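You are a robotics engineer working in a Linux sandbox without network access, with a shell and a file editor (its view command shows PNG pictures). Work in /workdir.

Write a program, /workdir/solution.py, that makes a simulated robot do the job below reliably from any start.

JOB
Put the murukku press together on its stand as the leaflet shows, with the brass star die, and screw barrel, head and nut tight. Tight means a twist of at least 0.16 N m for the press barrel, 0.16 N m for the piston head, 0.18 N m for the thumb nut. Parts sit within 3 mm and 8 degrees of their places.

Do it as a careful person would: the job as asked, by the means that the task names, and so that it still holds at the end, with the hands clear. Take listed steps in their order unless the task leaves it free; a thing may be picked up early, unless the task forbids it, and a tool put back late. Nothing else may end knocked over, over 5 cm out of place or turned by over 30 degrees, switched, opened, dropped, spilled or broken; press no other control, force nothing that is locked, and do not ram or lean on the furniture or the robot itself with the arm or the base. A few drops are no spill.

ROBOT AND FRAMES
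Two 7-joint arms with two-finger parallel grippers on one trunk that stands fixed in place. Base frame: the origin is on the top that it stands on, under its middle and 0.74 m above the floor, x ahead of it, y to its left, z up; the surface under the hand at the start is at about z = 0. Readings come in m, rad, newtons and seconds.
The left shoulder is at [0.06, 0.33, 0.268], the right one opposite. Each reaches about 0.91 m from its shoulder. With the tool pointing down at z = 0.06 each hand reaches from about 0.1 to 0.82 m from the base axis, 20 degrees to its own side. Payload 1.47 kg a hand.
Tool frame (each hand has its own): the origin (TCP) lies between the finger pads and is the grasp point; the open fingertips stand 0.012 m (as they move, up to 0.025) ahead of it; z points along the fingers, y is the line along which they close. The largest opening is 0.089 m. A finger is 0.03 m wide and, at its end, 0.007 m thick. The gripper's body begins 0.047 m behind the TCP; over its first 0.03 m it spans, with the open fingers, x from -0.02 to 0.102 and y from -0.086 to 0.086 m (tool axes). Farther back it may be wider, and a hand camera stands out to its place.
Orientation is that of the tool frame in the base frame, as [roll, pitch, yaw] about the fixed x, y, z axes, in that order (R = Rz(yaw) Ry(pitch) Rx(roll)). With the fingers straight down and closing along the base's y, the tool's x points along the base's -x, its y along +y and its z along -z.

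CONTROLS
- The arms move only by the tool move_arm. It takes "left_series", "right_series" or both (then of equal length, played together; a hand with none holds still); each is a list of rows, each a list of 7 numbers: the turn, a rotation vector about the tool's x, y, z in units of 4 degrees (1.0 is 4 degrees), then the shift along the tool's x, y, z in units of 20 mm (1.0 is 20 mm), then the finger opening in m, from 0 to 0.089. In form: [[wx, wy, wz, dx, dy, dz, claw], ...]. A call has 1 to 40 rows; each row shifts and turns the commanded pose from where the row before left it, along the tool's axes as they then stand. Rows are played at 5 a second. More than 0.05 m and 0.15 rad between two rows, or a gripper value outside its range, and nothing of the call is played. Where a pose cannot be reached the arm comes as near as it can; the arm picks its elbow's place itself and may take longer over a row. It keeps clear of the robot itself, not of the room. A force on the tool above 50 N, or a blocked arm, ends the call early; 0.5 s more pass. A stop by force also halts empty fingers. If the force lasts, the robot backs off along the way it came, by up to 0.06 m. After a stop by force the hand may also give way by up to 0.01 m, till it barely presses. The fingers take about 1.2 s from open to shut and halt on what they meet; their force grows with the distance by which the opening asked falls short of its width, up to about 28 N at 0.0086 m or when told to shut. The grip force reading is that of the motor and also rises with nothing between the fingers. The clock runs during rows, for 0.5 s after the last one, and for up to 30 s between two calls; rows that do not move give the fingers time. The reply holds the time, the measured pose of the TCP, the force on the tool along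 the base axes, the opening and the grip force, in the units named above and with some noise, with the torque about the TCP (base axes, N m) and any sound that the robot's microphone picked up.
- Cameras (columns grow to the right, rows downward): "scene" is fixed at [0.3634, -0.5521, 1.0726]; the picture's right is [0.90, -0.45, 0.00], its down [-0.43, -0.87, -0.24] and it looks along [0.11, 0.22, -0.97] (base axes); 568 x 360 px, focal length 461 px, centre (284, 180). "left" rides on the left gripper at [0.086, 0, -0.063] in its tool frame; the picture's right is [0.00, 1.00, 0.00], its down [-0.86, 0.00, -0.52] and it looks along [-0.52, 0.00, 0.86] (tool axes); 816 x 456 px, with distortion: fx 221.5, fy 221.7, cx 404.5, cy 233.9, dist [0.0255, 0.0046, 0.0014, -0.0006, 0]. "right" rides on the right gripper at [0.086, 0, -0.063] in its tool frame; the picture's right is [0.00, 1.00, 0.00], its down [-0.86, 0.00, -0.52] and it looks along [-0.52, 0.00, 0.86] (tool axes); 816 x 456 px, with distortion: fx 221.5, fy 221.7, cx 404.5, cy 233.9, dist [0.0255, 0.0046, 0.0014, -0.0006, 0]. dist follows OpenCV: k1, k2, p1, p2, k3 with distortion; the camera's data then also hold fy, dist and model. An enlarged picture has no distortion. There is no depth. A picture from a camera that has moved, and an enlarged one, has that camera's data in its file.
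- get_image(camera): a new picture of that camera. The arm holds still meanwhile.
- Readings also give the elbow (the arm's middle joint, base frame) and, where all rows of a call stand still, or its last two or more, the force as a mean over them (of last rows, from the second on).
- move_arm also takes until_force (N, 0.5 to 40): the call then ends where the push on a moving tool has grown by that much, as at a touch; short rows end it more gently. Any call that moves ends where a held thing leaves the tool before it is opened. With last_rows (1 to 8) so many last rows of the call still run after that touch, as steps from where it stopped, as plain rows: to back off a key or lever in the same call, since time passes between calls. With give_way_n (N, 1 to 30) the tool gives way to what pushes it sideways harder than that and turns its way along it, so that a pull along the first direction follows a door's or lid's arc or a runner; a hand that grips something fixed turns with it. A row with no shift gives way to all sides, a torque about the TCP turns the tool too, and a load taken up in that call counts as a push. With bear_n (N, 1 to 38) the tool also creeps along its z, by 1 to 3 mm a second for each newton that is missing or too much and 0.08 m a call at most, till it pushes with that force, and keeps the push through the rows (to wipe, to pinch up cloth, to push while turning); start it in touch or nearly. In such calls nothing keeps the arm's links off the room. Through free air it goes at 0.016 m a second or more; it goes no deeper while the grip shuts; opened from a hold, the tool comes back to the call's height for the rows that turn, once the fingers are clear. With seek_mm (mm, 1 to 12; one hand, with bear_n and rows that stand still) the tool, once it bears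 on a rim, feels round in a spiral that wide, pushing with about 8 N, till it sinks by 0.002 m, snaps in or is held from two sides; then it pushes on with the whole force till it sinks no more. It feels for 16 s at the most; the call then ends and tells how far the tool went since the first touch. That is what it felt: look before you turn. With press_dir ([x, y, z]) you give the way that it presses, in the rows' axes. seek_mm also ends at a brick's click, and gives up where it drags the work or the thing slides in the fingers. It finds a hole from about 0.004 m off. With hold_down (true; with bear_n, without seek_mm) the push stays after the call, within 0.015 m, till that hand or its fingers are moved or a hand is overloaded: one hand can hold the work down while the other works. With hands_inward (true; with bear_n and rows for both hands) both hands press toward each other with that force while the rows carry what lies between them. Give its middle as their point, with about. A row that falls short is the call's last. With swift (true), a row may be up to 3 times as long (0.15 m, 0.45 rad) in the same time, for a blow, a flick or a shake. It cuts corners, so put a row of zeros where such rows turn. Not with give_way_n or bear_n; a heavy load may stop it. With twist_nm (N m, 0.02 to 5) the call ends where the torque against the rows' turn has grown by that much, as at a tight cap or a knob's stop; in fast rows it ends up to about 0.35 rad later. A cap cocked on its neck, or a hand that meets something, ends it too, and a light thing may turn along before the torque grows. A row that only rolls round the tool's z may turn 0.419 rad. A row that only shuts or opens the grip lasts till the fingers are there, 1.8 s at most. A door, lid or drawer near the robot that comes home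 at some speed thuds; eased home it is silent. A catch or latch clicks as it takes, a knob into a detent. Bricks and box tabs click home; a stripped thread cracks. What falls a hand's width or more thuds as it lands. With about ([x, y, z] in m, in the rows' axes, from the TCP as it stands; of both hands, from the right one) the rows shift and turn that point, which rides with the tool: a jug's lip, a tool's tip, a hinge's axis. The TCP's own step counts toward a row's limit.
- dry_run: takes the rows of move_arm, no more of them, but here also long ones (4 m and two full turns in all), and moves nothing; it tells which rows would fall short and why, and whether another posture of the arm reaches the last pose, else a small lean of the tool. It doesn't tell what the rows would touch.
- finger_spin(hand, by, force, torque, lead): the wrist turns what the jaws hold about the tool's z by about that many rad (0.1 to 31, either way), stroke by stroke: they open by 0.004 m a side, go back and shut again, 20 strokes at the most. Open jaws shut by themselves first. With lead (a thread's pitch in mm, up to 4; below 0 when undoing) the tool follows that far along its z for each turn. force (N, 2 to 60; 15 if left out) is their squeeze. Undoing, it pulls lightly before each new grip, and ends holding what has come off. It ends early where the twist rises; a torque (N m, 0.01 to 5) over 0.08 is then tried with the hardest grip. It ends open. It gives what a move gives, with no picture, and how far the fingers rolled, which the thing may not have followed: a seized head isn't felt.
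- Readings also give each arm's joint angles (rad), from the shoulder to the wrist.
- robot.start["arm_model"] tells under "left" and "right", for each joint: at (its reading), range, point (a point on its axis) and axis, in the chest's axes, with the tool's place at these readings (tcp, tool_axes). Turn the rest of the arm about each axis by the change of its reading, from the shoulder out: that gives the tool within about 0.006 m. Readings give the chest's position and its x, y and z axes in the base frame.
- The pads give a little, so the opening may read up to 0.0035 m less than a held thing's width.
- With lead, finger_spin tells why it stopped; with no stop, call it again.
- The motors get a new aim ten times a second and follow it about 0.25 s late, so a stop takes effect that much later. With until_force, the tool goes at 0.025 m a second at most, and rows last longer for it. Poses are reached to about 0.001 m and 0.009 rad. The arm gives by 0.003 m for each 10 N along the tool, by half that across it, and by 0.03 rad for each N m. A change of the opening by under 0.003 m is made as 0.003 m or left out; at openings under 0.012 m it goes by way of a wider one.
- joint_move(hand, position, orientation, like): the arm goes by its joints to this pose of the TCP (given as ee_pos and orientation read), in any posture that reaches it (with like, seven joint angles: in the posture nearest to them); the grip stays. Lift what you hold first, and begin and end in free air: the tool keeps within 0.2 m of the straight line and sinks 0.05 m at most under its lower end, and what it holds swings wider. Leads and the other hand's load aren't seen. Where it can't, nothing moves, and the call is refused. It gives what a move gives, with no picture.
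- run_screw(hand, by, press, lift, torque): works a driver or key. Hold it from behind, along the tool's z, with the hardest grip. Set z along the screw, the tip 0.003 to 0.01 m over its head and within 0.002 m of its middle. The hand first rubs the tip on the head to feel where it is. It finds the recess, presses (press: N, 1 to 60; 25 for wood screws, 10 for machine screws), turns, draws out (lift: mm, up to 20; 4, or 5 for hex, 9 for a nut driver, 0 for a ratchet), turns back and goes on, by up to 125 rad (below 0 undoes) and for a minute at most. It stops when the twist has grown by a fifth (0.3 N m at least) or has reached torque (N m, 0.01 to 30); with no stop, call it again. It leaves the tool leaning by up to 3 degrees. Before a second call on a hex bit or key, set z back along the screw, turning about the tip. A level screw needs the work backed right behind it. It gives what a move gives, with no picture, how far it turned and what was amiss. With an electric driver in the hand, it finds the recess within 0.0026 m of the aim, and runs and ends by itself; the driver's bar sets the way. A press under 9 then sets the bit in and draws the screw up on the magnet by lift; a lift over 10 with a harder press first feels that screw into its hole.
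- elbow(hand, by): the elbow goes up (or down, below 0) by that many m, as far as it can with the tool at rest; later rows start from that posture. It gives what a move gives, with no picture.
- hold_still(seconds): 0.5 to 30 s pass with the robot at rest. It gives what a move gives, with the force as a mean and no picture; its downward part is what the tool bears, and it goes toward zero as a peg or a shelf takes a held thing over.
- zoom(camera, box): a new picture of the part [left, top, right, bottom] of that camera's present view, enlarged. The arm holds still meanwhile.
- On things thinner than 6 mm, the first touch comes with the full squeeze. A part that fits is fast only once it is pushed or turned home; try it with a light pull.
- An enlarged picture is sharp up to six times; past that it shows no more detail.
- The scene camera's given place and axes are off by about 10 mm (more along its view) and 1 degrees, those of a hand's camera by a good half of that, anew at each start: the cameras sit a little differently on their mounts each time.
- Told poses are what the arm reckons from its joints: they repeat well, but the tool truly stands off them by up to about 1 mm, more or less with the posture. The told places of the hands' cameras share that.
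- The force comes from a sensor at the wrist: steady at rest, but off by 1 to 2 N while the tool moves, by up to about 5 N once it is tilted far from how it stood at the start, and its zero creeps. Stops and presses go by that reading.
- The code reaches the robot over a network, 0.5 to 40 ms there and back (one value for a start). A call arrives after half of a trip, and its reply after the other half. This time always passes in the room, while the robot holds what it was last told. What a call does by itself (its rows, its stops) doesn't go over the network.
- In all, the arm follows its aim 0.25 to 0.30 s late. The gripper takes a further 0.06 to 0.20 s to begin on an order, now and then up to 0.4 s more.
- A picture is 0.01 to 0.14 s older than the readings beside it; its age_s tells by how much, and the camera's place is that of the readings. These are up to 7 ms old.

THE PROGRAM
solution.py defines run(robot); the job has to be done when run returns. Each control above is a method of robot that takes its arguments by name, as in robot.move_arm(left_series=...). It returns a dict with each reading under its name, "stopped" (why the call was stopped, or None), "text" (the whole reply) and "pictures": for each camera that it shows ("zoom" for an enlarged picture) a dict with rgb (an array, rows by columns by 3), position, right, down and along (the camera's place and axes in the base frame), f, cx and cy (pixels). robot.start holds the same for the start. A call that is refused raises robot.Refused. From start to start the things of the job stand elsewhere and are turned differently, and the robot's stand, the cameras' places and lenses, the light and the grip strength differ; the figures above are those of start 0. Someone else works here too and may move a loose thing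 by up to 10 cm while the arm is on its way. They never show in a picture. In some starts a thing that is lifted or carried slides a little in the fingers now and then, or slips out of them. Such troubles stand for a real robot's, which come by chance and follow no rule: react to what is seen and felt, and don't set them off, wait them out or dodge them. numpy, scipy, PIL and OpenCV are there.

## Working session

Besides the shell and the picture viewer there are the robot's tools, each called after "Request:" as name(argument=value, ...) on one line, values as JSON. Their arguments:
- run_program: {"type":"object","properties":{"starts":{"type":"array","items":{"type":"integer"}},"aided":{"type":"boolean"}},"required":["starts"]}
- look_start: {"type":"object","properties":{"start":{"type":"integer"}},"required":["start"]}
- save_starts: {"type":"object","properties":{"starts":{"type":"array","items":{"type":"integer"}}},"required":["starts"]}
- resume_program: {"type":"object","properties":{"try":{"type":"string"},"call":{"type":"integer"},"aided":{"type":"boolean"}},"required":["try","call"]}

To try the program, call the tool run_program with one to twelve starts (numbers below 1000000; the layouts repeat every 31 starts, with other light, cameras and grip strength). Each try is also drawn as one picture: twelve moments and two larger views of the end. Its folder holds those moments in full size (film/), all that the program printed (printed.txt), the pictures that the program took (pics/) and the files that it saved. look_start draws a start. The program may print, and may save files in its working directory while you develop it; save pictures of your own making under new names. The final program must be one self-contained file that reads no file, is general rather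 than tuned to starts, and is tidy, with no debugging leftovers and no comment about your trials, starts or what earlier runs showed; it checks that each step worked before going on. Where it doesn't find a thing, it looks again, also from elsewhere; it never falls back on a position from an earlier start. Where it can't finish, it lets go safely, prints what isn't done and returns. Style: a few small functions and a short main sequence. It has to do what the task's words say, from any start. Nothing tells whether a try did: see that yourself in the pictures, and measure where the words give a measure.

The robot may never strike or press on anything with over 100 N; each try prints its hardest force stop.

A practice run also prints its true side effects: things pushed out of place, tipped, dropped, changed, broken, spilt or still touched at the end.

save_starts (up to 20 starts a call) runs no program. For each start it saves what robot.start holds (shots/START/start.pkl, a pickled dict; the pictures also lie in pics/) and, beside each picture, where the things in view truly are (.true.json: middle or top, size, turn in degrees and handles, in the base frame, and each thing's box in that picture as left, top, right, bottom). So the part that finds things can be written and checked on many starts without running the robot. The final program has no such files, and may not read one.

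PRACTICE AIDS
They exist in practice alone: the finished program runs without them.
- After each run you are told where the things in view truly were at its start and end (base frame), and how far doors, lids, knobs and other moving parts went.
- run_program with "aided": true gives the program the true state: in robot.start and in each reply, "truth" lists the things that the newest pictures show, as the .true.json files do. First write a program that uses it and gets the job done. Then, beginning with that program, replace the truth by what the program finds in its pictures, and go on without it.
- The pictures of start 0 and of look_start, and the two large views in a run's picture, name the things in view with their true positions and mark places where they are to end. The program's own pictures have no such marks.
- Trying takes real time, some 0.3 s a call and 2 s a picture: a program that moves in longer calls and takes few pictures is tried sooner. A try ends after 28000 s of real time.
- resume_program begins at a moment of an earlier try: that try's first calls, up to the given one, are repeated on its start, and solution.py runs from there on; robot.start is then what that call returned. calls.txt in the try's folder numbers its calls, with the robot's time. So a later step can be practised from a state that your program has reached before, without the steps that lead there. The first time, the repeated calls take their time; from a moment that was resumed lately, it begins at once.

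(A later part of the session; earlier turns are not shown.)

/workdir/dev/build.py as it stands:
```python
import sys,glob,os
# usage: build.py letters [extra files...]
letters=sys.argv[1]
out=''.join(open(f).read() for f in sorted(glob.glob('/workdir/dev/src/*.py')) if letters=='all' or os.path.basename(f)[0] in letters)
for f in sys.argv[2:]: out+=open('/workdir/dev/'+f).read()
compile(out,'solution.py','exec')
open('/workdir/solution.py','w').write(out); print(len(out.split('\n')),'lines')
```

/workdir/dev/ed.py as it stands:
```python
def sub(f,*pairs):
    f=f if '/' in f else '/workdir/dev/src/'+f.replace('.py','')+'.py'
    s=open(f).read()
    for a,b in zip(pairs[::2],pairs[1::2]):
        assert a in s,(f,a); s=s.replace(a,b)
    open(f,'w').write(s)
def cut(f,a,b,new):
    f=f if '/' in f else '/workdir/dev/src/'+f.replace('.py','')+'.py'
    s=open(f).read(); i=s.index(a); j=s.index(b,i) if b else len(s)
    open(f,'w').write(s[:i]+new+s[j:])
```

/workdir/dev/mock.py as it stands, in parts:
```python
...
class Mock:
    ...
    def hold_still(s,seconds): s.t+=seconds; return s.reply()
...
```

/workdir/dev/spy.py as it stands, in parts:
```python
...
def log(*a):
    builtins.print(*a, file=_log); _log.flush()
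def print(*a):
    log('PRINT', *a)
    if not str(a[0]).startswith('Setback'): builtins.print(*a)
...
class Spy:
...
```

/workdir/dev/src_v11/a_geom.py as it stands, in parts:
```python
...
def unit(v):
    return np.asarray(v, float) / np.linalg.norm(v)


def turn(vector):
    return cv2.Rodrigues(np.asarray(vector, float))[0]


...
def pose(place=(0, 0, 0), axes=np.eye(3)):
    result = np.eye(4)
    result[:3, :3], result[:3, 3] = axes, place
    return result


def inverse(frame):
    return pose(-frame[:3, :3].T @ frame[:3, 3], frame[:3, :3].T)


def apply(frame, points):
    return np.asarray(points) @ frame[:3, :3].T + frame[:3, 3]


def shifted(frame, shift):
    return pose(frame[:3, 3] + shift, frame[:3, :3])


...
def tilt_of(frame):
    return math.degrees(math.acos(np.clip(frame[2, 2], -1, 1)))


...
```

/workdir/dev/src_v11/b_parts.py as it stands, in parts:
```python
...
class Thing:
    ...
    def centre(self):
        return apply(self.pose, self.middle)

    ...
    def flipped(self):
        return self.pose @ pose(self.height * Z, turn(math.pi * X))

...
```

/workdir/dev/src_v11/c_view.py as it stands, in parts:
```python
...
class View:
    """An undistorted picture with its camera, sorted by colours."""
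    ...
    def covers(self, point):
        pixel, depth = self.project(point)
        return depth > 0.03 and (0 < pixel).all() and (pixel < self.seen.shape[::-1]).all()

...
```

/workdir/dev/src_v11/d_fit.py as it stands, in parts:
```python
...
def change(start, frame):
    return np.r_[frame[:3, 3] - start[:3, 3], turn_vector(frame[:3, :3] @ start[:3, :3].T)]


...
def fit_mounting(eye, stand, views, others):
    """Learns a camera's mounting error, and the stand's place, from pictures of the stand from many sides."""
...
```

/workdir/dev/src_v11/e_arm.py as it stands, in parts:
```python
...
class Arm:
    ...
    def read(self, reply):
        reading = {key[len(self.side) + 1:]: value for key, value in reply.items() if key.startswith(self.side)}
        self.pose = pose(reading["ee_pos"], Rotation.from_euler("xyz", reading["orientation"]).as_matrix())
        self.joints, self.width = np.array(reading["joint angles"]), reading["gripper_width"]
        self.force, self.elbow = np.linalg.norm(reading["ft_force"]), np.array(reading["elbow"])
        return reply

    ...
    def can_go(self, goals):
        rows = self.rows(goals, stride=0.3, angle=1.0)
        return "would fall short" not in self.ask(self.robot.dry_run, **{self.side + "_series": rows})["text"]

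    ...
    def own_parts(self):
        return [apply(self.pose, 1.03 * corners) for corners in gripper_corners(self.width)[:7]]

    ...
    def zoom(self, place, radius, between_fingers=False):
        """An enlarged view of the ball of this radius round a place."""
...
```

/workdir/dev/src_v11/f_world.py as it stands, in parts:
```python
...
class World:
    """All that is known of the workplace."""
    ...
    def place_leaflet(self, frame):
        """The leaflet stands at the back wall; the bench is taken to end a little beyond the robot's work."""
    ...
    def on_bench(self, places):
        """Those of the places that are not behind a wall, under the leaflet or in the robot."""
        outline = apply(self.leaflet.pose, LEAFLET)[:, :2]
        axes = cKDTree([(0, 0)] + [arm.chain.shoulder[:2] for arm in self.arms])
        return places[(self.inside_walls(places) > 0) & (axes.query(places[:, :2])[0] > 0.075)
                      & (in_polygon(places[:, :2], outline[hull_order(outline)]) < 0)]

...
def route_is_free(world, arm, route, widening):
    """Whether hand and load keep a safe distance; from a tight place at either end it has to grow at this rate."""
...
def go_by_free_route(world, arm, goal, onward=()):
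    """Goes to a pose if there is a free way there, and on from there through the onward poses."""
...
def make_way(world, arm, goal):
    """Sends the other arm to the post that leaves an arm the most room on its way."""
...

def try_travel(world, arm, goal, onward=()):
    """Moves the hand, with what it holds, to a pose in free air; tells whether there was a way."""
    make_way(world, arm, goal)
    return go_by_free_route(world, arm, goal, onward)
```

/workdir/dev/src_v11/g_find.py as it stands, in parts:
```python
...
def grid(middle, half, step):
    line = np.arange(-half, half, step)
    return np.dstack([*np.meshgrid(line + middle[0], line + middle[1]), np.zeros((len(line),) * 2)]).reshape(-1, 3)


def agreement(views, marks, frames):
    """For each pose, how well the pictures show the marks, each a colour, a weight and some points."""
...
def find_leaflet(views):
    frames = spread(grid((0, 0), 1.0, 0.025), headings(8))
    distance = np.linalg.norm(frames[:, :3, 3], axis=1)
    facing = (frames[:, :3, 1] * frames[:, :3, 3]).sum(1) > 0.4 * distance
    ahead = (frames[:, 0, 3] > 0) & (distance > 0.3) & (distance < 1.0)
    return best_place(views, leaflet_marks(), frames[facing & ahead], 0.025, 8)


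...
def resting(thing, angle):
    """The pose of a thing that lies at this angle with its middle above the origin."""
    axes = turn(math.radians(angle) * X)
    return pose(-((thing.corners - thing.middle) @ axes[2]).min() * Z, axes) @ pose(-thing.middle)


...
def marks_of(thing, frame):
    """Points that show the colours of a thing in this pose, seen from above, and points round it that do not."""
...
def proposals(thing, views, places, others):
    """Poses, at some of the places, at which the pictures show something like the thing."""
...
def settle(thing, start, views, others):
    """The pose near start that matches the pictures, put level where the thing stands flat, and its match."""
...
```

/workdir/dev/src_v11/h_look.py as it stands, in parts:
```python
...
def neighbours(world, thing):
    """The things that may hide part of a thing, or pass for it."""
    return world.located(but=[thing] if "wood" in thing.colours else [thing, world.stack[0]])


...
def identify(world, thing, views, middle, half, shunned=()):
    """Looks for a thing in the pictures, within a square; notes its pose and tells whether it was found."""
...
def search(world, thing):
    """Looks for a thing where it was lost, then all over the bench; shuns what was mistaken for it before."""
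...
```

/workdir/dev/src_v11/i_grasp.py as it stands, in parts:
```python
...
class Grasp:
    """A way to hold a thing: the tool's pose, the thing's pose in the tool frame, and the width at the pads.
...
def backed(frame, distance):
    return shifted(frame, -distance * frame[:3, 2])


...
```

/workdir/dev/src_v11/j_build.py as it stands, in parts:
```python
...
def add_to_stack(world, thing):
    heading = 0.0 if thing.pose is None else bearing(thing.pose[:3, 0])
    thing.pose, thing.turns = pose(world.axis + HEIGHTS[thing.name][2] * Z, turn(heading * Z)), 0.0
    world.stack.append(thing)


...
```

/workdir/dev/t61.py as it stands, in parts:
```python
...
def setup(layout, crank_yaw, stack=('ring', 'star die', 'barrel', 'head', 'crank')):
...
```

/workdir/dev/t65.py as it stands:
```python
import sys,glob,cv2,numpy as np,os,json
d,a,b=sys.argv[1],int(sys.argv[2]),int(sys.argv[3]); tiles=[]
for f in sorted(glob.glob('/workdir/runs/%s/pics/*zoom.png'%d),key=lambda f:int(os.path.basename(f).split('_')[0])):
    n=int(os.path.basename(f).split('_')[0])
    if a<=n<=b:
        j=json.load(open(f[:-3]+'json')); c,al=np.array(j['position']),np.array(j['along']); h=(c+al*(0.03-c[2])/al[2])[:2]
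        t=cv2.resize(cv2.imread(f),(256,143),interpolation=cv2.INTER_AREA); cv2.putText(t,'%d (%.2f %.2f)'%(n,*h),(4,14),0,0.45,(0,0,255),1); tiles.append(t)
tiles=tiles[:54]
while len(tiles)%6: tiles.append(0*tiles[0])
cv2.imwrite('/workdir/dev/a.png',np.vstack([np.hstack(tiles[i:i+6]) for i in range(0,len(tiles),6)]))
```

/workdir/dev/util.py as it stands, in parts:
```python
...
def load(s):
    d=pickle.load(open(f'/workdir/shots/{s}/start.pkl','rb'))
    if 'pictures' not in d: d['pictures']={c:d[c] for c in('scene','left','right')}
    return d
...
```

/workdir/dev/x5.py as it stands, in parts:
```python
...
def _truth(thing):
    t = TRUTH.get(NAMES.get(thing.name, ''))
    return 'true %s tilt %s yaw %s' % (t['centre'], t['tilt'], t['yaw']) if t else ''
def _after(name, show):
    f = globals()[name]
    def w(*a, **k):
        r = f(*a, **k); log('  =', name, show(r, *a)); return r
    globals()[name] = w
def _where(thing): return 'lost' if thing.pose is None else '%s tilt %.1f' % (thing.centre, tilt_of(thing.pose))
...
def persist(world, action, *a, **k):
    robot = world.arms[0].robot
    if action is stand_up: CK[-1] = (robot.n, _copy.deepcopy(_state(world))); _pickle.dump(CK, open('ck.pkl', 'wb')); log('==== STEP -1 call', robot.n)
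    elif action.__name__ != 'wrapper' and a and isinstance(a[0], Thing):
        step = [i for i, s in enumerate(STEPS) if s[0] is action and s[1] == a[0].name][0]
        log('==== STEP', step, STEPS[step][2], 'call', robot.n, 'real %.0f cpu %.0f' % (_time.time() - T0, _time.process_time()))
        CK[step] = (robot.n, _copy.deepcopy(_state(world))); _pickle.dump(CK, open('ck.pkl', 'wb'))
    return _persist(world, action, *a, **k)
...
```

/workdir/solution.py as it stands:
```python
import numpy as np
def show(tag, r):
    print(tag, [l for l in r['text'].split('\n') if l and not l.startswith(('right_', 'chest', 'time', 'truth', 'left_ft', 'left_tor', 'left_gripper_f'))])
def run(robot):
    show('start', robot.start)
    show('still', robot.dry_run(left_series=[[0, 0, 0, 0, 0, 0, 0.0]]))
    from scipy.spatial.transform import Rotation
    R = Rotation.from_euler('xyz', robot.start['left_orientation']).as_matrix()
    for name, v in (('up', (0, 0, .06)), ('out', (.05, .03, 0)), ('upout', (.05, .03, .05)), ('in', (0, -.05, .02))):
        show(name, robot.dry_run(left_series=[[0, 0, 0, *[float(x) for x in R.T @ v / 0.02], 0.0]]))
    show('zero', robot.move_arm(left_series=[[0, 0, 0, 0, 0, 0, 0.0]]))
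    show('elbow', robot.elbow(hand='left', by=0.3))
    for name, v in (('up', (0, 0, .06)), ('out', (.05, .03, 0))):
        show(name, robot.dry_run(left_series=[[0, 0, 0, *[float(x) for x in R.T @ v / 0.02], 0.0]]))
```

```bash
cd /workdir; python - <<'E'
import sys; sys.path.insert(0,'dev')
from ed import *
sub('f_world','''def try_travel(world, arm, goal, onward=()):
    """Moves the hand, with what it holds, to a pose in free air; tells whether there was a way."""
    make_way(world, arm, goal)
    return go_by_free_route(world, arm, goal, onward)
''','''def work_free(world, arm):
    """Takes a low hand that has no room to rise aside, to where it has; tells whether it has done so."""
    if arm.aim[2, 3] > 0.25 or arm.can_go([shifted(arm.aim, 0.08 * Z)]):
        return False
    out = (arm.aim[:3, 3] - arm.chain.shoulder) * (1, 1, 0)
    ways = sorted(map(level, YAWS[::2]), key=lambda way: abs(np.linalg.norm(out + 0.06 * way) - 0.45))
    for length, rise, way in itertools.product((0.06, 0.12), (0.04, 0.01), ways):
        aside = shifted(arm.aim, length * way + rise * Z)
        route = [aside, shifted(aside, 0.08 * Z)]
        if route_is_free(world, arm, route, 0.03) and arm.can_go(route):
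            arm.go(*route, stride=0.015)
            return True
    return False


def try_travel(world, arm, goal, onward=()):
    """Moves the hand, with what it holds, to a pose in free air; tells whether there was a way."""
    make_way(world, arm, goal)
    return (go_by_free_route(world, arm, goal, onward)
            or work_free(world, arm) and go_by_free_route(world, arm, goal, onward))
''')
E
cat > dev/x16.py <<'E'

_after('work_free', lambda r, w, a: '%s %s' % (r, a.pose[:3, 3]))
def tp(thing, centre, yaw, tilt): return pose(centre, turn(np.radians(yaw) * Z) @ turn(np.radians(tilt) * X)) @ pose(-thing.middle)
def rebuilt2(robot, number, axis, stack, boards, loose):
    global T0
    T0 = _time.time(); robot = Spy(robot); robot.start = _pickle.load(open('/workdir/shots/%d/start.pkl' % number, 'rb'))
    if 'pictures' not in robot.start: robot.start['pictures'] = {c: robot.start[c] for c in ('scene', 'left', 'right')}
    w = World(robot); scene = robot.start['pictures']['scene']
    w.place_leaflet(find_leaflet([View(scene, Eye(scene))] + [View(a.lens, a.eye, a.own_parts()) for a in w.arms])[0])
    r = robot.hold_still(seconds=0.5)
    for a in w.arms: a.read(r); a.aim = a.pose
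    w.stack[0].pose = pose(axis)
    for n in stack: add_to_stack(w, w.things[n])
    for b, (x, y, yaw) in zip(w.boards, boards): b.pose = pose((x, y, 0), turn(np.radians(yaw) * Z))
    for n, p in loose.items(): w.things[n].pose = tp(w.things[n], *p)
    w.bare = w.on_bench(apply(w.leaflet.pose, box(np.arange(-.55, .55, .01), np.arange(-.42, -.1, .01), [0])))
    return w
def run(robot):
    try:
        if robot.start['time'] < 400:
            w = rebuilt2(robot, 262, (0.2, -0.046, 0), (), [(0.243, 0.333, -87), (0.285, -0.305, -92)],
                     {'ring': ((0.285, 0.203, 0.018), 0, 0), 'star die': ((0.193, 0.331, 0.022), 0, 0), 'steel die': ((0.189, 0.411, 0.022), 0, 0), 'copper die': ((0.197, 0.251, 0.022), 0, 0),
                      'barrel': ((0.3, 0.413, 0.048), -119, 90), 'head': ((0.363, -0.229, 0.038), 96, 84)})
            arm, th = w.arms[0], w.things['barrel']
            if th.pose[:3, 2] @ arm.pose[:3, 2] > 0: th.pose = th.flipped()
            tool, width = arm.pose, 0.05
        else:
            w = rebuilt2(robot, 253, (0.277, -0.088, 0), ('ring', 'star die', 'barrel'), [(0.311, 0.243, -86), (0.267, -0.372, -90)],
                     {'head': ((0.263, -0.289, 0.04), 18 + 90, 84), 'crank': ((0.337, -0.444, 0.035), 127, 0), 'washer': ((0.212, -0.432, 0.023), 0, 0), 'nut': ((0.315, -0.53, 0.007), 0, 0)})
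            arm, th = w.arms[0], w.things['head']
            z, x = unit((0.11, -0.05, -0.99)), np.array((0.94, 0.32, 0.09)); x = unit(x - x @ z * z)
            tool, width = backed(pose((0.242, -0.289, 0.122), np.c_[x, np.cross(z, x), z]), -STANDOFF), 0.058
            th.pose = min((tp(th, (0.263, -0.289, 0.04), y, 84) for y in (18, 108, 198, 288)), key=lambda f: np.linalg.norm(apply(f, 0.0795 * Z) - tool[:3, 3]))
        arm.load, arm.grasp, arm.claw = th, Grasp(tool, inverse(tool) @ th.pose, width, 0), SHUT
        log('hold', arm.grasp.hold, 'joints', arm.joints, 'elbow', arm.elbow, 'other', w.arms[1].pose[:3, 3])
        persist(w, recover, tries=2); builtins.print(_where(th))
        search(w, th); builtins.print(_where(th), _truth(th))
    except Exception: log(_tb.format_exc()); builtins.print(_tb.format_exc()[-600:])
E
python dev/build.py all spy.py x5.py x16.py
```

```text
2337 lines
```

Request:
save_starts(starts=[253,262])

```text
shots/253: start.pkl, pics/000_scene.true.json, pics/000_right.true.json, pics/000_left.true.json
shots/262: start.pkl, pics/000_scene.true.json, pics/000_right.true.json, pics/000_left.true.json
```

Request:
resume_program(try="066_start262", call=122, aided=true)

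```text
start 262: the program ran to its end; ended at 665 s after 397 calls; force stops 0; side effects: none; picture: runs/069_start262/film.png
truly, at the start (base frame, m): press stand middle [0.2, -0.046, 0.011], turned -175.0 degrees; die ring middle [0.285, 0.203, 0.018], turned -47.0 degrees; star die middle [0.193, 0.331, 0.022], turned -87.0 degrees; crank middle [0.366, -0.402, 0.035], turned 120.0 degrees; washer middle [0.228, -0.364, 0.023], turned -92.0 degrees; press barrel middle [0.3, 0.414, 0.037], turned -124.0 degrees; piston head middle [0.363, -0.229, 0.038], turned 96.0 degrees; thumb nut middle [0.292, -0.432, 0.007], turned -91.0 degrees; murukku press leaflet middle [0.518, 0.097, 0.133], turned -84.0 degrees; crank board middle [0.285, -0.305, 0.011], turned -92.0 degrees
truly, at the end (base frame, m): press stand middle [0.2, -0.046, 0.011], turned -175.0 degrees; die ring middle [0.285, 0.203, 0.018], turned -47.0 degrees; star die middle [0.193, 0.331, 0.022], turned -87.0 degrees; crank middle [0.366, -0.402, 0.035], turned 120.0 degrees; press barrel middle [0.325, 0.06, 0.048], turned -62.0 degrees; piston head middle [0.363, -0.229, 0.038], turned 96.0 degrees; thumb nut middle [0.292, -0.432, 0.007], turned -91.0 degrees; crank board middle [0.285, -0.305, 0.011], turned -92.0 degrees; murukku press leaflet middle [0.518, 0.097, 0.133], turned -84.0 degrees
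[0.3246 0.0606 0.0481] tilt 0.2
Traceback (most recent call last):
  File "solution.py", line 2335, in run
    search(w, th); builtins.print(_where(th), _truth(th))
    ~~~~~~^^^^^^^
  File "solution.py", line 2228, in wrapper
    try: return _f(*a, **k)
                ~~^^^^^^^^^
  File "solution.py", line 1240, in search
    raise Trouble(f"the {thing.name} is nowhere in sight")
<run_path>.Trouble: the barrel is nowhere in sight
```

Request:
resume_program(try="066_start253", call=405, aided=true)

```text
start 253: the program ran to its end; ended at 824 s after 173 calls; force stops 0; side effects: none; picture: runs/070_start253/film.png
truly, at the start (base frame, m): press stand middle [0.277, -0.088, 0.011], turned 77.0 degrees; die ring middle [0.409, 0.215, 0.02], turned -117.0 degrees; star die middle [0.261, 0.24, 0.022], turned -86.0 degrees; crank middle [0.337, -0.444, 0.035], turned 127.0 degrees; washer middle [0.212, -0.432, 0.023], turned -90.0 degrees; press barrel middle [0.337, 0.347, 0.037], turned -119.0 degrees; piston head middle [0.263, -0.289, 0.04], turned 18.0 degrees; thumb nut middle [0.315, -0.53, 0.007], turned 41.0 degrees; murukku press leaflet middle [0.525, -0.117, 0.133], turned -92.0 degrees; crank board middle [0.267, -0.372, 0.011], turned -90.0 degrees; ribbon die middle [0.266, 0.16, 0.022], turned -86.0 degrees; die board middle [0.311, 0.243, 0.011], turned -86.0 degrees
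truly, at the end (base frame, m): press stand middle [0.279, -0.089, 0.011], turned 76.0 degrees; die ring middle [0.279, -0.09, 0.025], turned 179.0 degrees; star die middle [0.279, -0.09, 0.021], turned -159.0 degrees; crank middle [0.337, -0.444, 0.035], turned 127.0 degrees; press barrel middle [0.279, -0.09, 0.07], turned -179.0 degrees; piston head middle [0.294, 0.029, 0.028], turned -50.0 degrees; thumb nut middle [0.315, -0.53, 0.007], turned 41.0 degrees; ribbon die middle [0.266, 0.16, 0.022], turned -86.0 degrees; die board middle [0.311, 0.243, 0.011], turned -86.0 degrees
[0.284  0.0291 0.0218] tilt 89.8
[0.2976 0.0286 0.0311] tilt 85.0 true [0.294, 0.029, 0.028] tilt 84 yaw -50.0
```

```bash
cd /workdir; grep -v "dry " runs/069_start262/log.txt | sed -n 1,32p | cut -c1-250; echo ......; grep -c "dry " runs/069_start262/log.txt; grep "identify" runs/069_start262/log.txt | head -5; echo =====; grep "dry " runs/070_start253/log.txt | cut -c1-230 | sed -n '1,3p;8,14p'; grep -v "dry " runs/070_start253/log.txt | sed -n 1,40p | cut -c1-330
```

```text
  #1 hold_s r {'seconds': 0.5} t=206 p=[ 0.3033 -0.3884  0.55  ] tilt=0.1 yaw=166 f=[-0.1 -0.4 -0.1] tq=[ 0.06 -0.02  0.01] w=0.0889 g=0 q=[ 0.1 -0.5 -0.2  1.5 -0.1  2.1  0.2] 
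hold [[-0.0291  0.7752 -0.6311  0.0298]
 [ 0.9992  0.0389  0.0016  0.0005]
 [ 0.0258 -0.6305 -0.7757  0.0521]
 [ 0.      0.      0.      1.    ]] joints [ 0.037 -0.719 -1.353  3.156  0.487  0.384 -2.145] elbow [-0.1219  0.3879  0.4959] other [ 0.3033 -0.3884  0.55  ]
> recover
  #2 move_a l {'n': 1} t=206 p=[0.2902 0.4195 0.0577] tilt=50.9 yaw=151 f=[ 0.3 -0.4 -2.5] tq=[0.04 0.05 0.01] w=0.0497 g=24 q=[ 0.  -0.7 -1.4  3.2  0.5  0.4 -2.1] 
> put_down left
  #12 move_a l {'n': 11} t=212 p=[0.3422 0.4492 0.1774] tilt=50.7 yaw=151 f=[ 0.2 -0.4 -2.6] tq=[0.03 0.02 0.01] w=0.0497 g=24 q=[-0.1 -0.9 -0.8  3.   0.4  0.7 -1.6] 
  = work_free True [0.3422 0.4492 0.1774]
  #14 move_a l {'n': 10} t=214 p=[0.3364 0.2506 0.1371] tilt=16.4 yaw=137 f=[ 0.  -0.4 -2.2] tq=[ 0.06  0.   -0.02] w=0.0497 g=23 q=[ 0.1 -0.4 -0.   2.7  0.3  1.  -0.8] 
  #15 move_a l {'n': 1} t=215 p=[0.3368 0.2515 0.1387] tilt=16.4 yaw=137 f=[ 0.  -0.4 -2.4] tq=[ 0.06 -0.01 -0.02] w=0.0497 g=23 q=[ 0.1 -0.4 -0.   2.7  0.3  1.  -0.8] 
  #16 move_a l {'n': 10} t=218 p=[0.3316 0.0526 0.0994] tilt=38.9 yaw=122 f=[ 0.1 -0.3 -2.4] tq=[ 0.03 -0.02 -0.02] w=0.0497 g=24 q=[ 0.6  0.5  0.3  1.8 -0.2  1.5 -0. ] 
  #17 move_a l {'n': 1} t=218 p=[0.3301 0.0522 0.0998] tilt=39.4 yaw=122 f=[-0.1  0.1 -2.5] tq=[-0.01 -0.03 -0.01] w=0.0497 g=23 q=[ 0.6  0.5  0.3  1.8 -0.2  1.5 -0. ] 
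> look_in_hand left
  #18 zoom left pic1
    fit look_in_hand barrel 0.48 [ 0.0004  0.001   0.0003 -0.0055 -0.0018  0.    ]
  = look_in_hand barrel None slid [0. 0. 0. 0. 0. 0.] [0.3244 0.0602 0.0881] true [0.325, 0.06, 0.088] tilt 0 yaw -62.0
  #19 move_a l {'n': 1} t=219 p=[0.3302 0.052  0.0944] tilt=39.3 yaw=122 f=[ 0.  -0.3 -2.4] tq=[ 0.02 -0.02 -0.02] w=0.0497 g=24 q=[ 0.6  0.5  0.3  1.8 -0.2  1.5 -0. ] 
  #20 move_a l {'n': 32, 'until_force': 3} t=225 p=[0.3303 0.0526 0.0598] tilt=39.3 yaw=122 f=[ 0.1 -0.2 -2.3] tq=[ 0.   -0.03 -0.02] w=0.0497 g=24 q=[ 0.6  0.5  0.3  1.9 -0.2  1.5  0. ] stopped in row 27 (left hand): FORCE; the commanded pose now li
  #21 move_a l {'n': 1} t=226 p=[0.3304 0.0524 0.0596] tilt=39.3 yaw=122 f=[ 0.  -0.3  0.1] tq=[ 0.03 -0.04 -0.02] w=0.0637 g=0 q=[ 0.6  0.6  0.3  1.9 -0.2  1.5  0. ] 
  #22 move_a l {'n': 5} t=228 p=[0.3536 0.0146 0.1135] tilt=39.3 yaw=122 f=[-0.2 -0.3 -0.3] tq=[ 0.04 -0.05 -0.03] w=0.0637 g=0 q=[ 0.6  0.6  0.3  1.6 -0.2  1.7  0. ] 
> search barrel
  #24 move_a l {'n': 7} t=231 p=[0.2591 0.1178 0.1464] tilt=31.6 yaw=146 f=[ 0.1 -0.4 -0.1] tq=[ 0.07  0.   -0.02] w=0.0886 g=0 q=[ 0.5 -0.   0.3  2.3  0.   1.4  0.2] 
  #25 move_a l {'n': 1} t=232 p=[0.2596 0.119  0.1482] tilt=32.1 yaw=146 f=[ 0.2 -0.3 -0.1] tq=[ 0.05  0.01 -0.01] w=0.0886 g=0 q=[ 0.5 -0.   0.3  2.3  0.   1.4  0.2] 
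  #26 move_a l {'n': 11} t=234 p=[0.227  0.3461 0.2264] tilt=13.2 yaw=-154 f=[ 0.  -0.4  0.1] tq=[ 0.04  0.   -0.02] w=0.0886 g=0 q=[ 0.  -0.9 -0.1  2.7 -0.1  1.6  0.5] 
  #27 move_a l {'n': 8} t=237 p=[0.297  0.5386 0.2702] tilt=0.2 yaw=-120 f=[ 0.  -0.4 -0.3] tq=[ 0.05 -0.01 -0.02] w=0.0886 g=0 q=[-0.2 -0.6 -0.4  2.4 -0.2  1.3  0.6] 
  #28 move_a l {'n': 1} t=237 p=[0.297  0.5382 0.2703] tilt=0.2 yaw=-120 f=[ 0.  -0.5 -0.1] tq=[ 0.06 -0.01 -0.01] w=0.0886 g=0 q=[-0.2 -0.6 -0.4  2.4 -0.2  1.3  0.6] 
  #29 zoom left pic2
  #31 move_a l {'n': 10} t=240 p=[0.282  0.5122 0.2707] tilt=0.6 yaw=-174 f=[ 0.7 -0.1 -0.3] tq=[0.02 0.09 0.  ] w=0.0886 g=0 q=[-0.  -0.8 -0.5  2.5 -0.3  1.4 -0.2] 
  #32 move_a l {'n': 12} t=243 p=[0.262  0.4776 0.2708] tilt=0.8 yaw=113 f=[ 0.1 -0.4 -0.1] tq=[ 0.06 -0.01 -0.02] w=0.0886 g=0 q=[ 0.3 -1.1 -0.6  2.5 -0.5  1.6 -1.2] 
  #33 elbow l {'by': 0.3} t=245 p=[0.2623 0.4771 0.2705] tilt=0.8 yaw=114 f=[ 0.1 -0.5 -0.1] tq=[0.05 0.01 0.  ] w=0.0886 g=0 q=[-0.4 -0.8 -0.2  2.6 -0.1  1.4 -1.7] left hand out of reach, approached as far as the arm can: row 1
......
69
  = identify barrel False [0.3246 0.0606 0.0481] tilt 0.2 true [0.325, 0.06, 0.048] tilt 0 yaw -62.0
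  = identify barrel False [0.3246 0.0606 0.0481] tilt 0.2 true [0.325, 0.06, 0.048] tilt 0 yaw -62.0
  = identify barrel False [0.3246 0.0606 0.0481] tilt 0.2 true [0.325, 0.06, 0.048] tilt 0 yaw -62.0
  = identify barrel False [0.3246 0.0606 0.0481] tilt 0.2 true [0.325, 0.06, 0.048] tilt 0 yaw -62.0
  = identify barrel False [0.3246 0.0606 0.0481] tilt 0.2 true [0.325, 0.06, 0.048] tilt 0 yaw -62.0
=====
  #3 dry left left hand would fall short: row 1, 2, 6, 7, 8, 11, 12, 13, 14 (row 1: the arm is stretched; short by 0.201 m and 0.0 rad; another posture of the arm reaches the last pose)
  #4 dry left left hand would fall short: row 8, 9, 10, 11, 12, 13, 14 (row 8: joint 2, 6 at its end (1 is at the shoulder); short by 0.005 m and 0.367 rad; another posture of the arm reaches the last pose)
  #5 dry left left hand would fall short: row 1, 2, 6, 7, 8, 10, 11, 12, 13, 14, 15 (row 1: the arm is stretched; short by 0.26 m and 0.0 rad; another posture of the arm reaches the last pose)
  #10 dry left left hand would fall short: row 1 (row 1: the arm is stretched; short by 0.06 m and 0.0 rad; another posture of the arm reaches the last pose)
  #13 dry left left hand would fall short: row 8, 9, 10, 11, 12, 13, 14 (row 8: joint 2, 6 at its end (1 is at the shoulder); short by 0.01 m and 0.541 rad; another posture of the arm reaches the last pose)
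  #14 dry left left hand would fall short: row 5, 6, 7, 11, 12, 13, 14 (row 5: joint 3, 6 at its end (1 is at the shoulder); short by 0.002 m and 0.105 rad; another posture of the arm reaches the last pose)
  #15 dry left left hand would fall short: row 7, 8, 9, 10, 11, 12, 13, 14 (row 7: joint 2, 6 at its end (1 is at the shoulder); short by 0.002 m and 0.052 rad; another posture of the arm reaches the last pose)
  #16 dry left left hand would fall short: row 1, 6, 7, 11, 12, 13, 14 (row 1: joint 6 at its end (1 is at the shoulder); short by 0.045 m and 0.0 rad; another posture of the arm reaches the last pose)
  #17 dry left left hand would fall short: row 7, 8, 9, 10, 11, 12, 13, 14 (row 7: joint 2, 6 at its end (1 is at the shoulder); short by 0.002 m and 0.105 rad; another posture of the arm reaches the last pose)
  #18 dry left left hand would fall short: row 1, 2, 10, 11, 12, 13, 14, 15 (row 1: joint 6 at its end (1 is at the shoulder); short by 0.105 m and 0.0 rad; another posture of the arm reaches the last pose)
  #1 hold_s r {'seconds': 0.5} t=669 p=[ 0.31   -0.3356  0.5503] tilt=0.2 yaw=179 f=[0.5 0.1 0. ] tq=[-0.01  0.08  0.  ] w=0.0000 g=22 q=[ 0.7 -0.5 -0.4  1.5 -0.2  2.1  0.3] head pan, tilt: [-0.195, 1.079]
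hold [[-0.0138  0.1922 -0.9813  0.0768]
 [ 0.9966  0.0829  0.0023 -0.0003]
 [ 0.0818 -0.9779 -0.1927  0.0263]
 [ 0.      0.      0.      1.    ]] joints [-2.098 -1.328  2.402  0.473 -2.087 -1.401  1.335] elbow [0.2379 0.0941 0.3008] other [ 0.31   -0.3356  0.5503]
> recover
  #2 move_a l {'n': 1} t=670 p=[ 0.3618 -0.1979  0.0834] tilt=19.3 yaw=39 f=[ 0.   1.2 -2.7] tq=[-0.12 -0.05  0.03] w=0.0576 g=28 q=[-2.1 -1.3  2.4  0.5 -2.1 -1.4  1.3] head pan, tilt: [-0.195, 1.079]
> put_down left
  #12 move_a l {'n': 11} t=676 p=[ 0.3618 -0.1375  0.2042] tilt=19.3 yaw=39 f=[ 0.   1.1 -3. ] tq=[-0.12 -0.04  0.01] w=0.0576 g=27 q=[-1.9 -0.9  2.3  1.  -2.2 -1.5  1.1] head pan, tilt: [-0.195, 1.079]
  = work_free True [ 0.3618 -0.1375  0.2042]
  = work_free False [ 0.3618 -0.1375  0.2042]
  = work_free False [ 0.3618 -0.1375  0.2042]
  #37 elbow l {'by': 0.3} t=682 p=[ 0.3617 -0.1375  0.2038] tilt=19.3 yaw=39 f=[ 0.   1.1 -2.9] tq=[-0.11 -0.04  0.02] w=0.0576 g=28 q=[-1.9 -0.9  2.3  1.  -2.2 -1.5  1.1] left hand out of reach, approached as far as the arm can: row 1 | head pan, tilt: [-0.195, 1.079]
  #38 move_a l {'n': 1} t=682 p=[ 0.3617 -0.1375  0.2038] tilt=19.3 yaw=39 f=[ 0.   1.1 -3. ] tq=[-0.12 -0.03  0.02] w=0.0576 g=28 q=[-1.9 -0.9  2.3  1.  -2.2 -1.5  1.1] head pan, tilt: [-0.195, 1.079]
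  #39 move_a l {'n': 8} t=685 p=[ 0.2823 -0.2745  0.1801] tilt=47.7 yaw=57 f=[ 0.3  2.1 -2.6] tq=[-0.12  0.   -0.09] w=0.0576 g=28 q=[-1.6 -0.5  2.5  1.9 -1.5 -0.5  0.5] head pan, tilt: [-0.195, 1.079]
  #40 move_a l {'n': 15} t=688 p=[ 0.3585 -0.1722  0.1802] tilt=78.0 yaw=134 f=[ 0.3  2.8 -1.7] tq=[ 0.09  0.13 -0.32] w=0.0576 g=28 q=[-1.4 -0.7  2.5  2.4  0.3 -1.1  0.4] head pan, tilt: [-0.195, 1.079]
  #41 move_a l {'n': 11} t=692 p=[ 0.3136 -0.0214  0.1806] tilt=22.5 yaw=179 f=[ 0.6  1.2 -2.6] tq=[-0.14  0.14 -0.08] w=0.0576 g=28 q=[-0.3 -0.8  1.3  2.5  0.9  0.8  0.4] head pan, tilt: [-0.195, 1.079]
  #42 elbow l {'by': 0.3} t=693 p=[ 0.3138 -0.0214  0.1804] tilt=22.6 yaw=179 f=[ 0.5  1.3 -2.5] tq=[-0.14  0.16 -0.09] w=0.0576 g=28 q=[ 0.4 -0.3  0.6  2.6 -0.1  0.5  1.1] left hand out of reach, approached as far as the arm can: row 1 | head pan, tilt: [-0.195, 1.079]
  #43 move_a l {'n': 1} t=694 p=[ 0.3127 -0.0222  0.1803] tilt=22.6 yaw=179 f=[ 0.4  1.4 -2.4] tq=[-0.16  0.16 -0.1 ] w=0.0576 g=27 q=[ 0.4 -0.3  0.6  2.6 -0.1  0.5  1.1] head pan, tilt: [-0.195, 1.079]
  #44 move_a l {'n': 7} t=696 p=[0.2693 0.0272 0.0809] tilt=11.1 yaw=-175 f=[ 0.5  0.9 -2.3] tq=[-0.13  0.16 -0.03] w=0.0576 g=27 q=[ 0.4 -0.1  0.7  2.7 -0.2  0.5  1.3] head pan, tilt: [-0.195, 1.079]
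> look_in_hand left
  #45 zoom left pic1
    fit look_in_hand head 0.94 [-0.0076  0.0013 -0.012  -0.0053  0.0655  0.0014]
  = look_in_hand head None slid [-0.0075 -0.0005 -0.012  -0.0053  0.0655  0.0014] [0.2769 0.028  0.0621] true [0.284, 0.029, 0.07] tilt 90 yaw -83.0
  #46 move_a l {'n': 1} t=697 p=[0.2757 0.0276 0.0826] tilt=14.7 yaw=-175 f=[ 0.2  1.1 -2.3] tq=[-0.17  0.11 -0.05] w=0.0576 g=28 q=[ 0.3 -0.1  0.7  2.7 -0.3  0.5  1.4] head pan, tilt: [-0.195, 1.079]
  #47 move_a l {'n': 32, 'until_force': 3} t=704 p=[0.2753 0.0282 0.0401] tilt=14.7 yaw=-175 f=[ 0.1  1.  -2.6] tq=[-0.13  0.11 -0.04] w=0.0576 g=28 q=[ 0.2  0.1  0.7  2.7 -0.7  0.4  1.7] head pan, tilt: [-0.195, 1.079] | stopped in row 32 (left hand): FORCE; the commanded pose now lies on the row's line, as far along as the too
  #48 move_a l {'n': 1} t=705 p=[0.2748 0.0279 0.0403] tilt=14.8 yaw=-175 f=[0.3 0.9 0.2] tq=[-0.12  0.05 -0.04] w=0.0720 g=0 q=[ 0.2  0.1  0.7  2.7 -0.7  0.4  1.7] head pan, tilt: [-0.195, 1.079]
  #49 move_a l {'n': 5} t=706 p=[0.2566 0.0266 0.1072] tilt=14.9 yaw=-175 f=[0.5 0.8 0.1] tq=[-0.09  0.08 -0.03] w=0.0720 g=0 q=[ 0.4 -0.3  0.7  2.7 -0.1  0.6  1.3] head pan, tilt: [-0.195, 1.079]
> search head
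  #51 move_a l {'n': 7} t=709 p=[0.2781 0.1694 0.1725] tilt=14.5 yaw=-139 f=[0.4 0.6 0.2] tq=[-0.08  0.09 -0.01] w=0.0888 g=0 q=[ 0.4 -0.7  0.5  2.8  0.1  1.   1.4] head pan, tilt: [-0.195, 1.079]
  #52 move_a l {'n': 1} t=710 p=[0.2797 0.1691 0.1723] tilt=14.2 yaw=-138 f=[0.1 0.6 0.3] tq=[-0.08  0.04 -0.02] w=0.0888 g=0 q=[ 0.4 -0.7  0.5  2.8  0.1  1.   1.4] head pan, tilt: [-0.195, 1.079]
  #53 move_a l {'n': 10} t=712 p=[0.3116 0.3832 0.2698] tilt=0.1 yaw=-90 f=[ 0.4  0.7 -0.3] tq=[-0.1   0.07  0.  ] w=0.0888 g=0 q=[-0.1 -0.8 -0.1  2.6 -0.   1.4  1.4] head pan, tilt: [-0.195, 1.079]
  #54 zoom left pic2
  #56 move_a l {'n': 10} t=715 p=[0.3114 0.3499 0.2698] tilt=0.3 yaw=-150 f=[ 0.   0.6 -0.1] tq=[-0.08  0.02  0.  ] w=0.0888 g=0 q=[ 0.2 -0.8 -0.2  2.6 -0.2  1.4  0.6] head pan, tilt: [-0.195, 1.079]
  #57 move_a l {'n': 9} t=718 p=[0.3119 0.3168 0.2699] tilt=0.3 yaw=150 f=[0.3 0.5 0. ] tq=[-0.06  0.06  0.  ] w=0.0888 g=0 q=[ 0.5 -0.9 -0.3  2.6 -0.3  1.4 -0.2] head pan, tilt: [-0.195, 1.079]
  #58 elbow l {'by': 0.3} t=719 p=[0.3118 0.3165 0.2698] tilt=0.3 yaw=150 f=[0.2 0.6 0. ] tq=[-0.07  0.04  0.  ] w=0.0888 g=0 q=[ 0.4 -0.8 -0.3  2.6 -0.2  1.4 -0.2] left hand out of reach, approached as far as the arm can: row 1 | head pan, tilt: [-0.195, 1.079]
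  #59 move_a l {'n': 1} t=719 p=[0.3118 0.3168 0.2696] tilt=0.2 yaw=150 f=[0.2 0.7 0. ] tq=[-0.09  0.04  0.  ] w=0.0888 g=0 q=[ 0.4 -0.8 -0.3  2.6 -0.2  1.4 -0.3] head pan, tilt: [-0.195, 1.079]
  #60 move_a l {'n': 6} t=721 p=[0.312  0.2943 0.2698] tilt=0.1 yaw=110 f=[0.1 0.8 0. ] tq=[-0.11  0.03  0.  ] w=0.0888 g=0 q=[ 0.6 -0.9 -0.3  2.6 -0.3  1.4 -0.8] head pan, tilt: [-0.195, 1.079]
  #61 elbow l {'by': 0.3} t=722 p=[0.3119 0.2946 0.27  ] tilt=0.2 yaw=110 f=[ 0.1  0.8 -0.1] tq=[-0.11  0.04  0.  ] w=0.0888 g=0 q=[ 0.5 -0.8 -0.3  2.6 -0.2  1.4 -0.8] left hand out of reach, approached as far as the arm can: row 1 | head pan, tilt: [-0.195, 1.079]
  #62 move_a l {'n': 1} t=723 p=[0.312  0.2945 0.2701] tilt=0.1 yaw=110 f=[0.3 0.6 0. ] tq=[-0.08  0.05 -0.01] w=0.0888 g=0 q=[ 0.5 -0.8 -0.3  2.6 -0.2  1.4 -0.8] head pan, tilt: [-0.195, 1.079]
```

```bash
cd /workdir/dev; cat > t66.py <<'E'
from t61 import *
import json, cv2
g, T, robot, w = setup(262, 0, ()); G = type('G', (), g)
def view(d, n, eye):
    p = json.load(open('/workdir/runs/%s/pics/%03d_zoom.json' % (d, n))); p['rgb'] = cv2.imread('/workdir/runs/%s/pics/%03d_zoom.png' % (d, n))[..., ::-1]
    return G.View(p, eye)
d = '069_start262'; ns = sorted(int(os.path.basename(f).split('_')[0]) for f in glob.glob('/workdir/runs/%s/pics/*zoom.json' % d))
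shots = pickle.load(open('/workdir/runs/%s/shots.pkl' % d, 'rb')); ns = ns[-len(shots):]
eye = w.arms[0].eye; th = w.things['barrel']; true_c = np.array([0.325, 0.06, 0.048])
pairs = [(ns[i], ns[i + 1], shots[i]['args'][0], shots[i]['side']) for i in range(1, len(shots) - 1) if np.allclose(shots[i]['args'][0], shots[i + 1]['args'][0])]
for cal in (False, True):
    if cal: print('cal', G.fit_mounting(eye, w.stack[0], [view('066_start262', n, eye) for n in (99, 105, 113, 119)], []), G.change(np.eye(4), eye.error))
    for a, b, place, side in pairs:
        if np.linalg.norm((place - true_c)[:2]) < 0.22 and side == 'left':
            vs = [view(d, a, eye), view(d, b, eye)]; th.pose = None
            fr, m = G.settle(th, G.pose((0.325, 0.06, 0)), vs, G.neighbours(w, th))
            print(cal, a, b, place.round(2), [v.covers(true_c) for v in vs], 'match at truth %.2f' % m, G.identify(w, th, vs, place, 0.22), None if th.pose is None else (th.centre.round(3), round(G.tilt_of(th.pose))))
print([(a, p.round(2), s) for a, b, p, s in pairs])
E
timeout 200 python t66.py
```

```text
False 195 200 [0.27 0.18 0.  ] [np.True_, np.True_] match at truth 0.46 False None
False 204 212 [ 0.32 -0.04  0.  ] [np.True_, np.True_] match at truth 0.62 False None
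cal 1.0 [ 0.0015  0.0029 -0.0105  0.0021  0.009   0.0011]
True 195 200 [0.27 0.18 0.  ] [np.True_, np.True_] match at truth 0.85 True (array([0.324, 0.059, 0.047]), 0)
True 204 212 [ 0.32 -0.04  0.  ] [np.True_, np.True_] match at truth 0.80 False None
[(181, array([0.25, 0.45, 0.  ]), 'left'), (195, array([0.27, 0.18, 0.  ]), 'left'), (204, array([ 0.32, -0.04,  0.  ]), 'left'), (221, array([ 0.3 , -0.33,  0.  ]), 'right'), (251, array([-0.06,  0.42,  0.  ]), 'left'), (304, array([-0.  ,  0.16,  0.  ]), 'left'), (339, array([ 0.05, -0.07,  0.  ]), 'left'), (360, array([ 0.09, -0.36,  0.  ]), 'right'), (386, array([0.48, 0.71, 0.  ]), 'left'), (415, array([ 0.57, -0.54,  0.  ]), 'right'), (433, array([0.2 , 0.68, 0.  ]), 'left'), (471, array([ 0.36, -0.55,  0.  ]), 'right'), (522, array([ 0.12, -0.6 ,  0.  ]), 'right'), (540, array([0.51, 0.46, 0.  ]), 'left'), (562, array([ 0.55, -0.24,  0.  ]), 'right')]
```

```bash
cd /workdir/dev; cat >> t66.py <<'E'
for a, b, place in ((195, 200, np.array([0.27, 0.18, 0])), (204, 212, np.array([0.32, -0.04, 0]))):
    vs = [view(d, a, eye), view(d, b, eye)]; th.pose = None
    fr = G.resting(th, 0); marks = G.marks_of(th, fr)
    print([round(float(G.agreement(vs, [m], G.pose((0.325, 0.06, 0))[None])[0]), 2) for m in marks])
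    for p in G.proposals(th, vs, w.on_bench(G.grid(place, 0.22, th.radius / 5)), G.neighbours(w, th)):
        f, m = G.settle(th, p, vs, G.neighbours(w, th)); print('  ', G.apply(p, th.middle).round(3), round(G.tilt_of(p)), '->', G.apply(f, th.middle).round(3), round(G.tilt_of(f)), '%.2f' % m)
E
timeout 200 python t66.py | tail -16; python t65.py 069_start262 195 212
```

```text
True 204 212 [ 0.32 -0.04  0.  ] [np.True_, np.True_] match at truth 0.80 False None
[(181, array([0.25, 0.45, 0.  ]), 'left'), (195, array([0.27, 0.18, 0.  ]), 'left'), (204, array([ 0.32, -0.04,  0.  ]), 'left'), (221, array([ 0.3 , -0.33,  0.  ]), 'right'), (251, array([-0.06,  0.42,  0.  ]), 'left'), (304, array([-0.  ,  0.16,  0.  ]), 'left'), (339, array([ 0.05, -0.07,  0.  ]), 'left'), (360, array([ 0.09, -0.36,  0.  ]), 'right'), (386, array([0.48, 0.71, 0.  ]), 'left'), (415, array([ 0.57, -0.54,  0.  ]), 'right'), (433, array([0.2 , 0.68, 0.  ]), 'left'), (471, array([ 0.36, -0.55,  0.  ]), 'right'), (522, array([ 0.12, -0.6 ,  0.  ]), 'right'), (540, array([0.51, 0.46, 0.  ]), 'left'), (562, array([ 0.55, -0.24,  0.  ]), 'right')]
[-0.35, 0.98]
   [0.328 0.056 0.048] 0 -> [0.324 0.059 0.047] 0 0.86
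   [0.21  0.323 0.048] 0 -> [0.192 0.329 0.068] 0 0.43
   [0.274 0.206 0.06 ] 0 -> [0.284 0.204 0.047] 0 0.36
   [0.307 0.035 0.025] 90 -> [0.311 0.036 0.018] 92 0.25
   [0.2   0.323 0.024] 90 -> [0.197 0.322 0.019] 93 0.14
   [0.307 0.046 0.025] 90 -> [0.304 0.035 0.003] 109 0.27
[-0.44, 0.9]
   [0.292 0.168 0.06 ] 0 -> [0.285 0.198 0.06 ] 0 0.39
   [0.335 0.071 0.068] 0 -> [0.324 0.061 0.086] 2 0.46
   [ 0.357 -0.228  0.068] 0 -> [ 0.356 -0.226  0.068] 0 0.24
   [0.324 0.05  0.046] 90 -> [0.327 0.043 0.06 ] 72 0.32
   [0.335 0.05  0.046] 90 -> [0.33  0.036 0.074] 78 0.20
   [0.314 0.082 0.046] 90 -> [0.32  0.073 0.041] 87 0.34
```

View /workdir/dev/a.png

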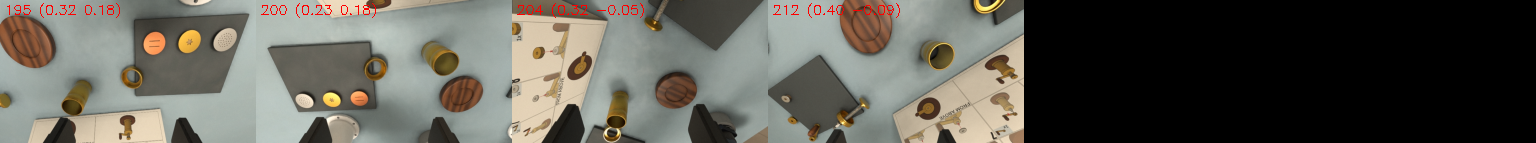

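```bash
cd /workdir; python dev/build.py all; awk 'length > 120' solution.py; cp solution.py dev/final_071.py; rm -rf dev/src_v12; cp -r dev/src dev/src_v12; grep -n -E "open\(|pickle|truth|TRUTH|log\(" solution.py | grep -v "np.log"; cd dev; (timeout 200 python t14.py 262 2>&1 | tail -3 | cut -c1-400)
```

```text
2170 lines
262 baL*(50) riR*(5) riR(0) stR(10) baR(0) s5.2 s4.2 heR*(24) heL(0) s5.2 s5.2 crR(0) waR(15) nuR(0) s5.2 s2.4 help(65d) t=748 calls 580 pics 70 dry 0/96 cpu 56
```

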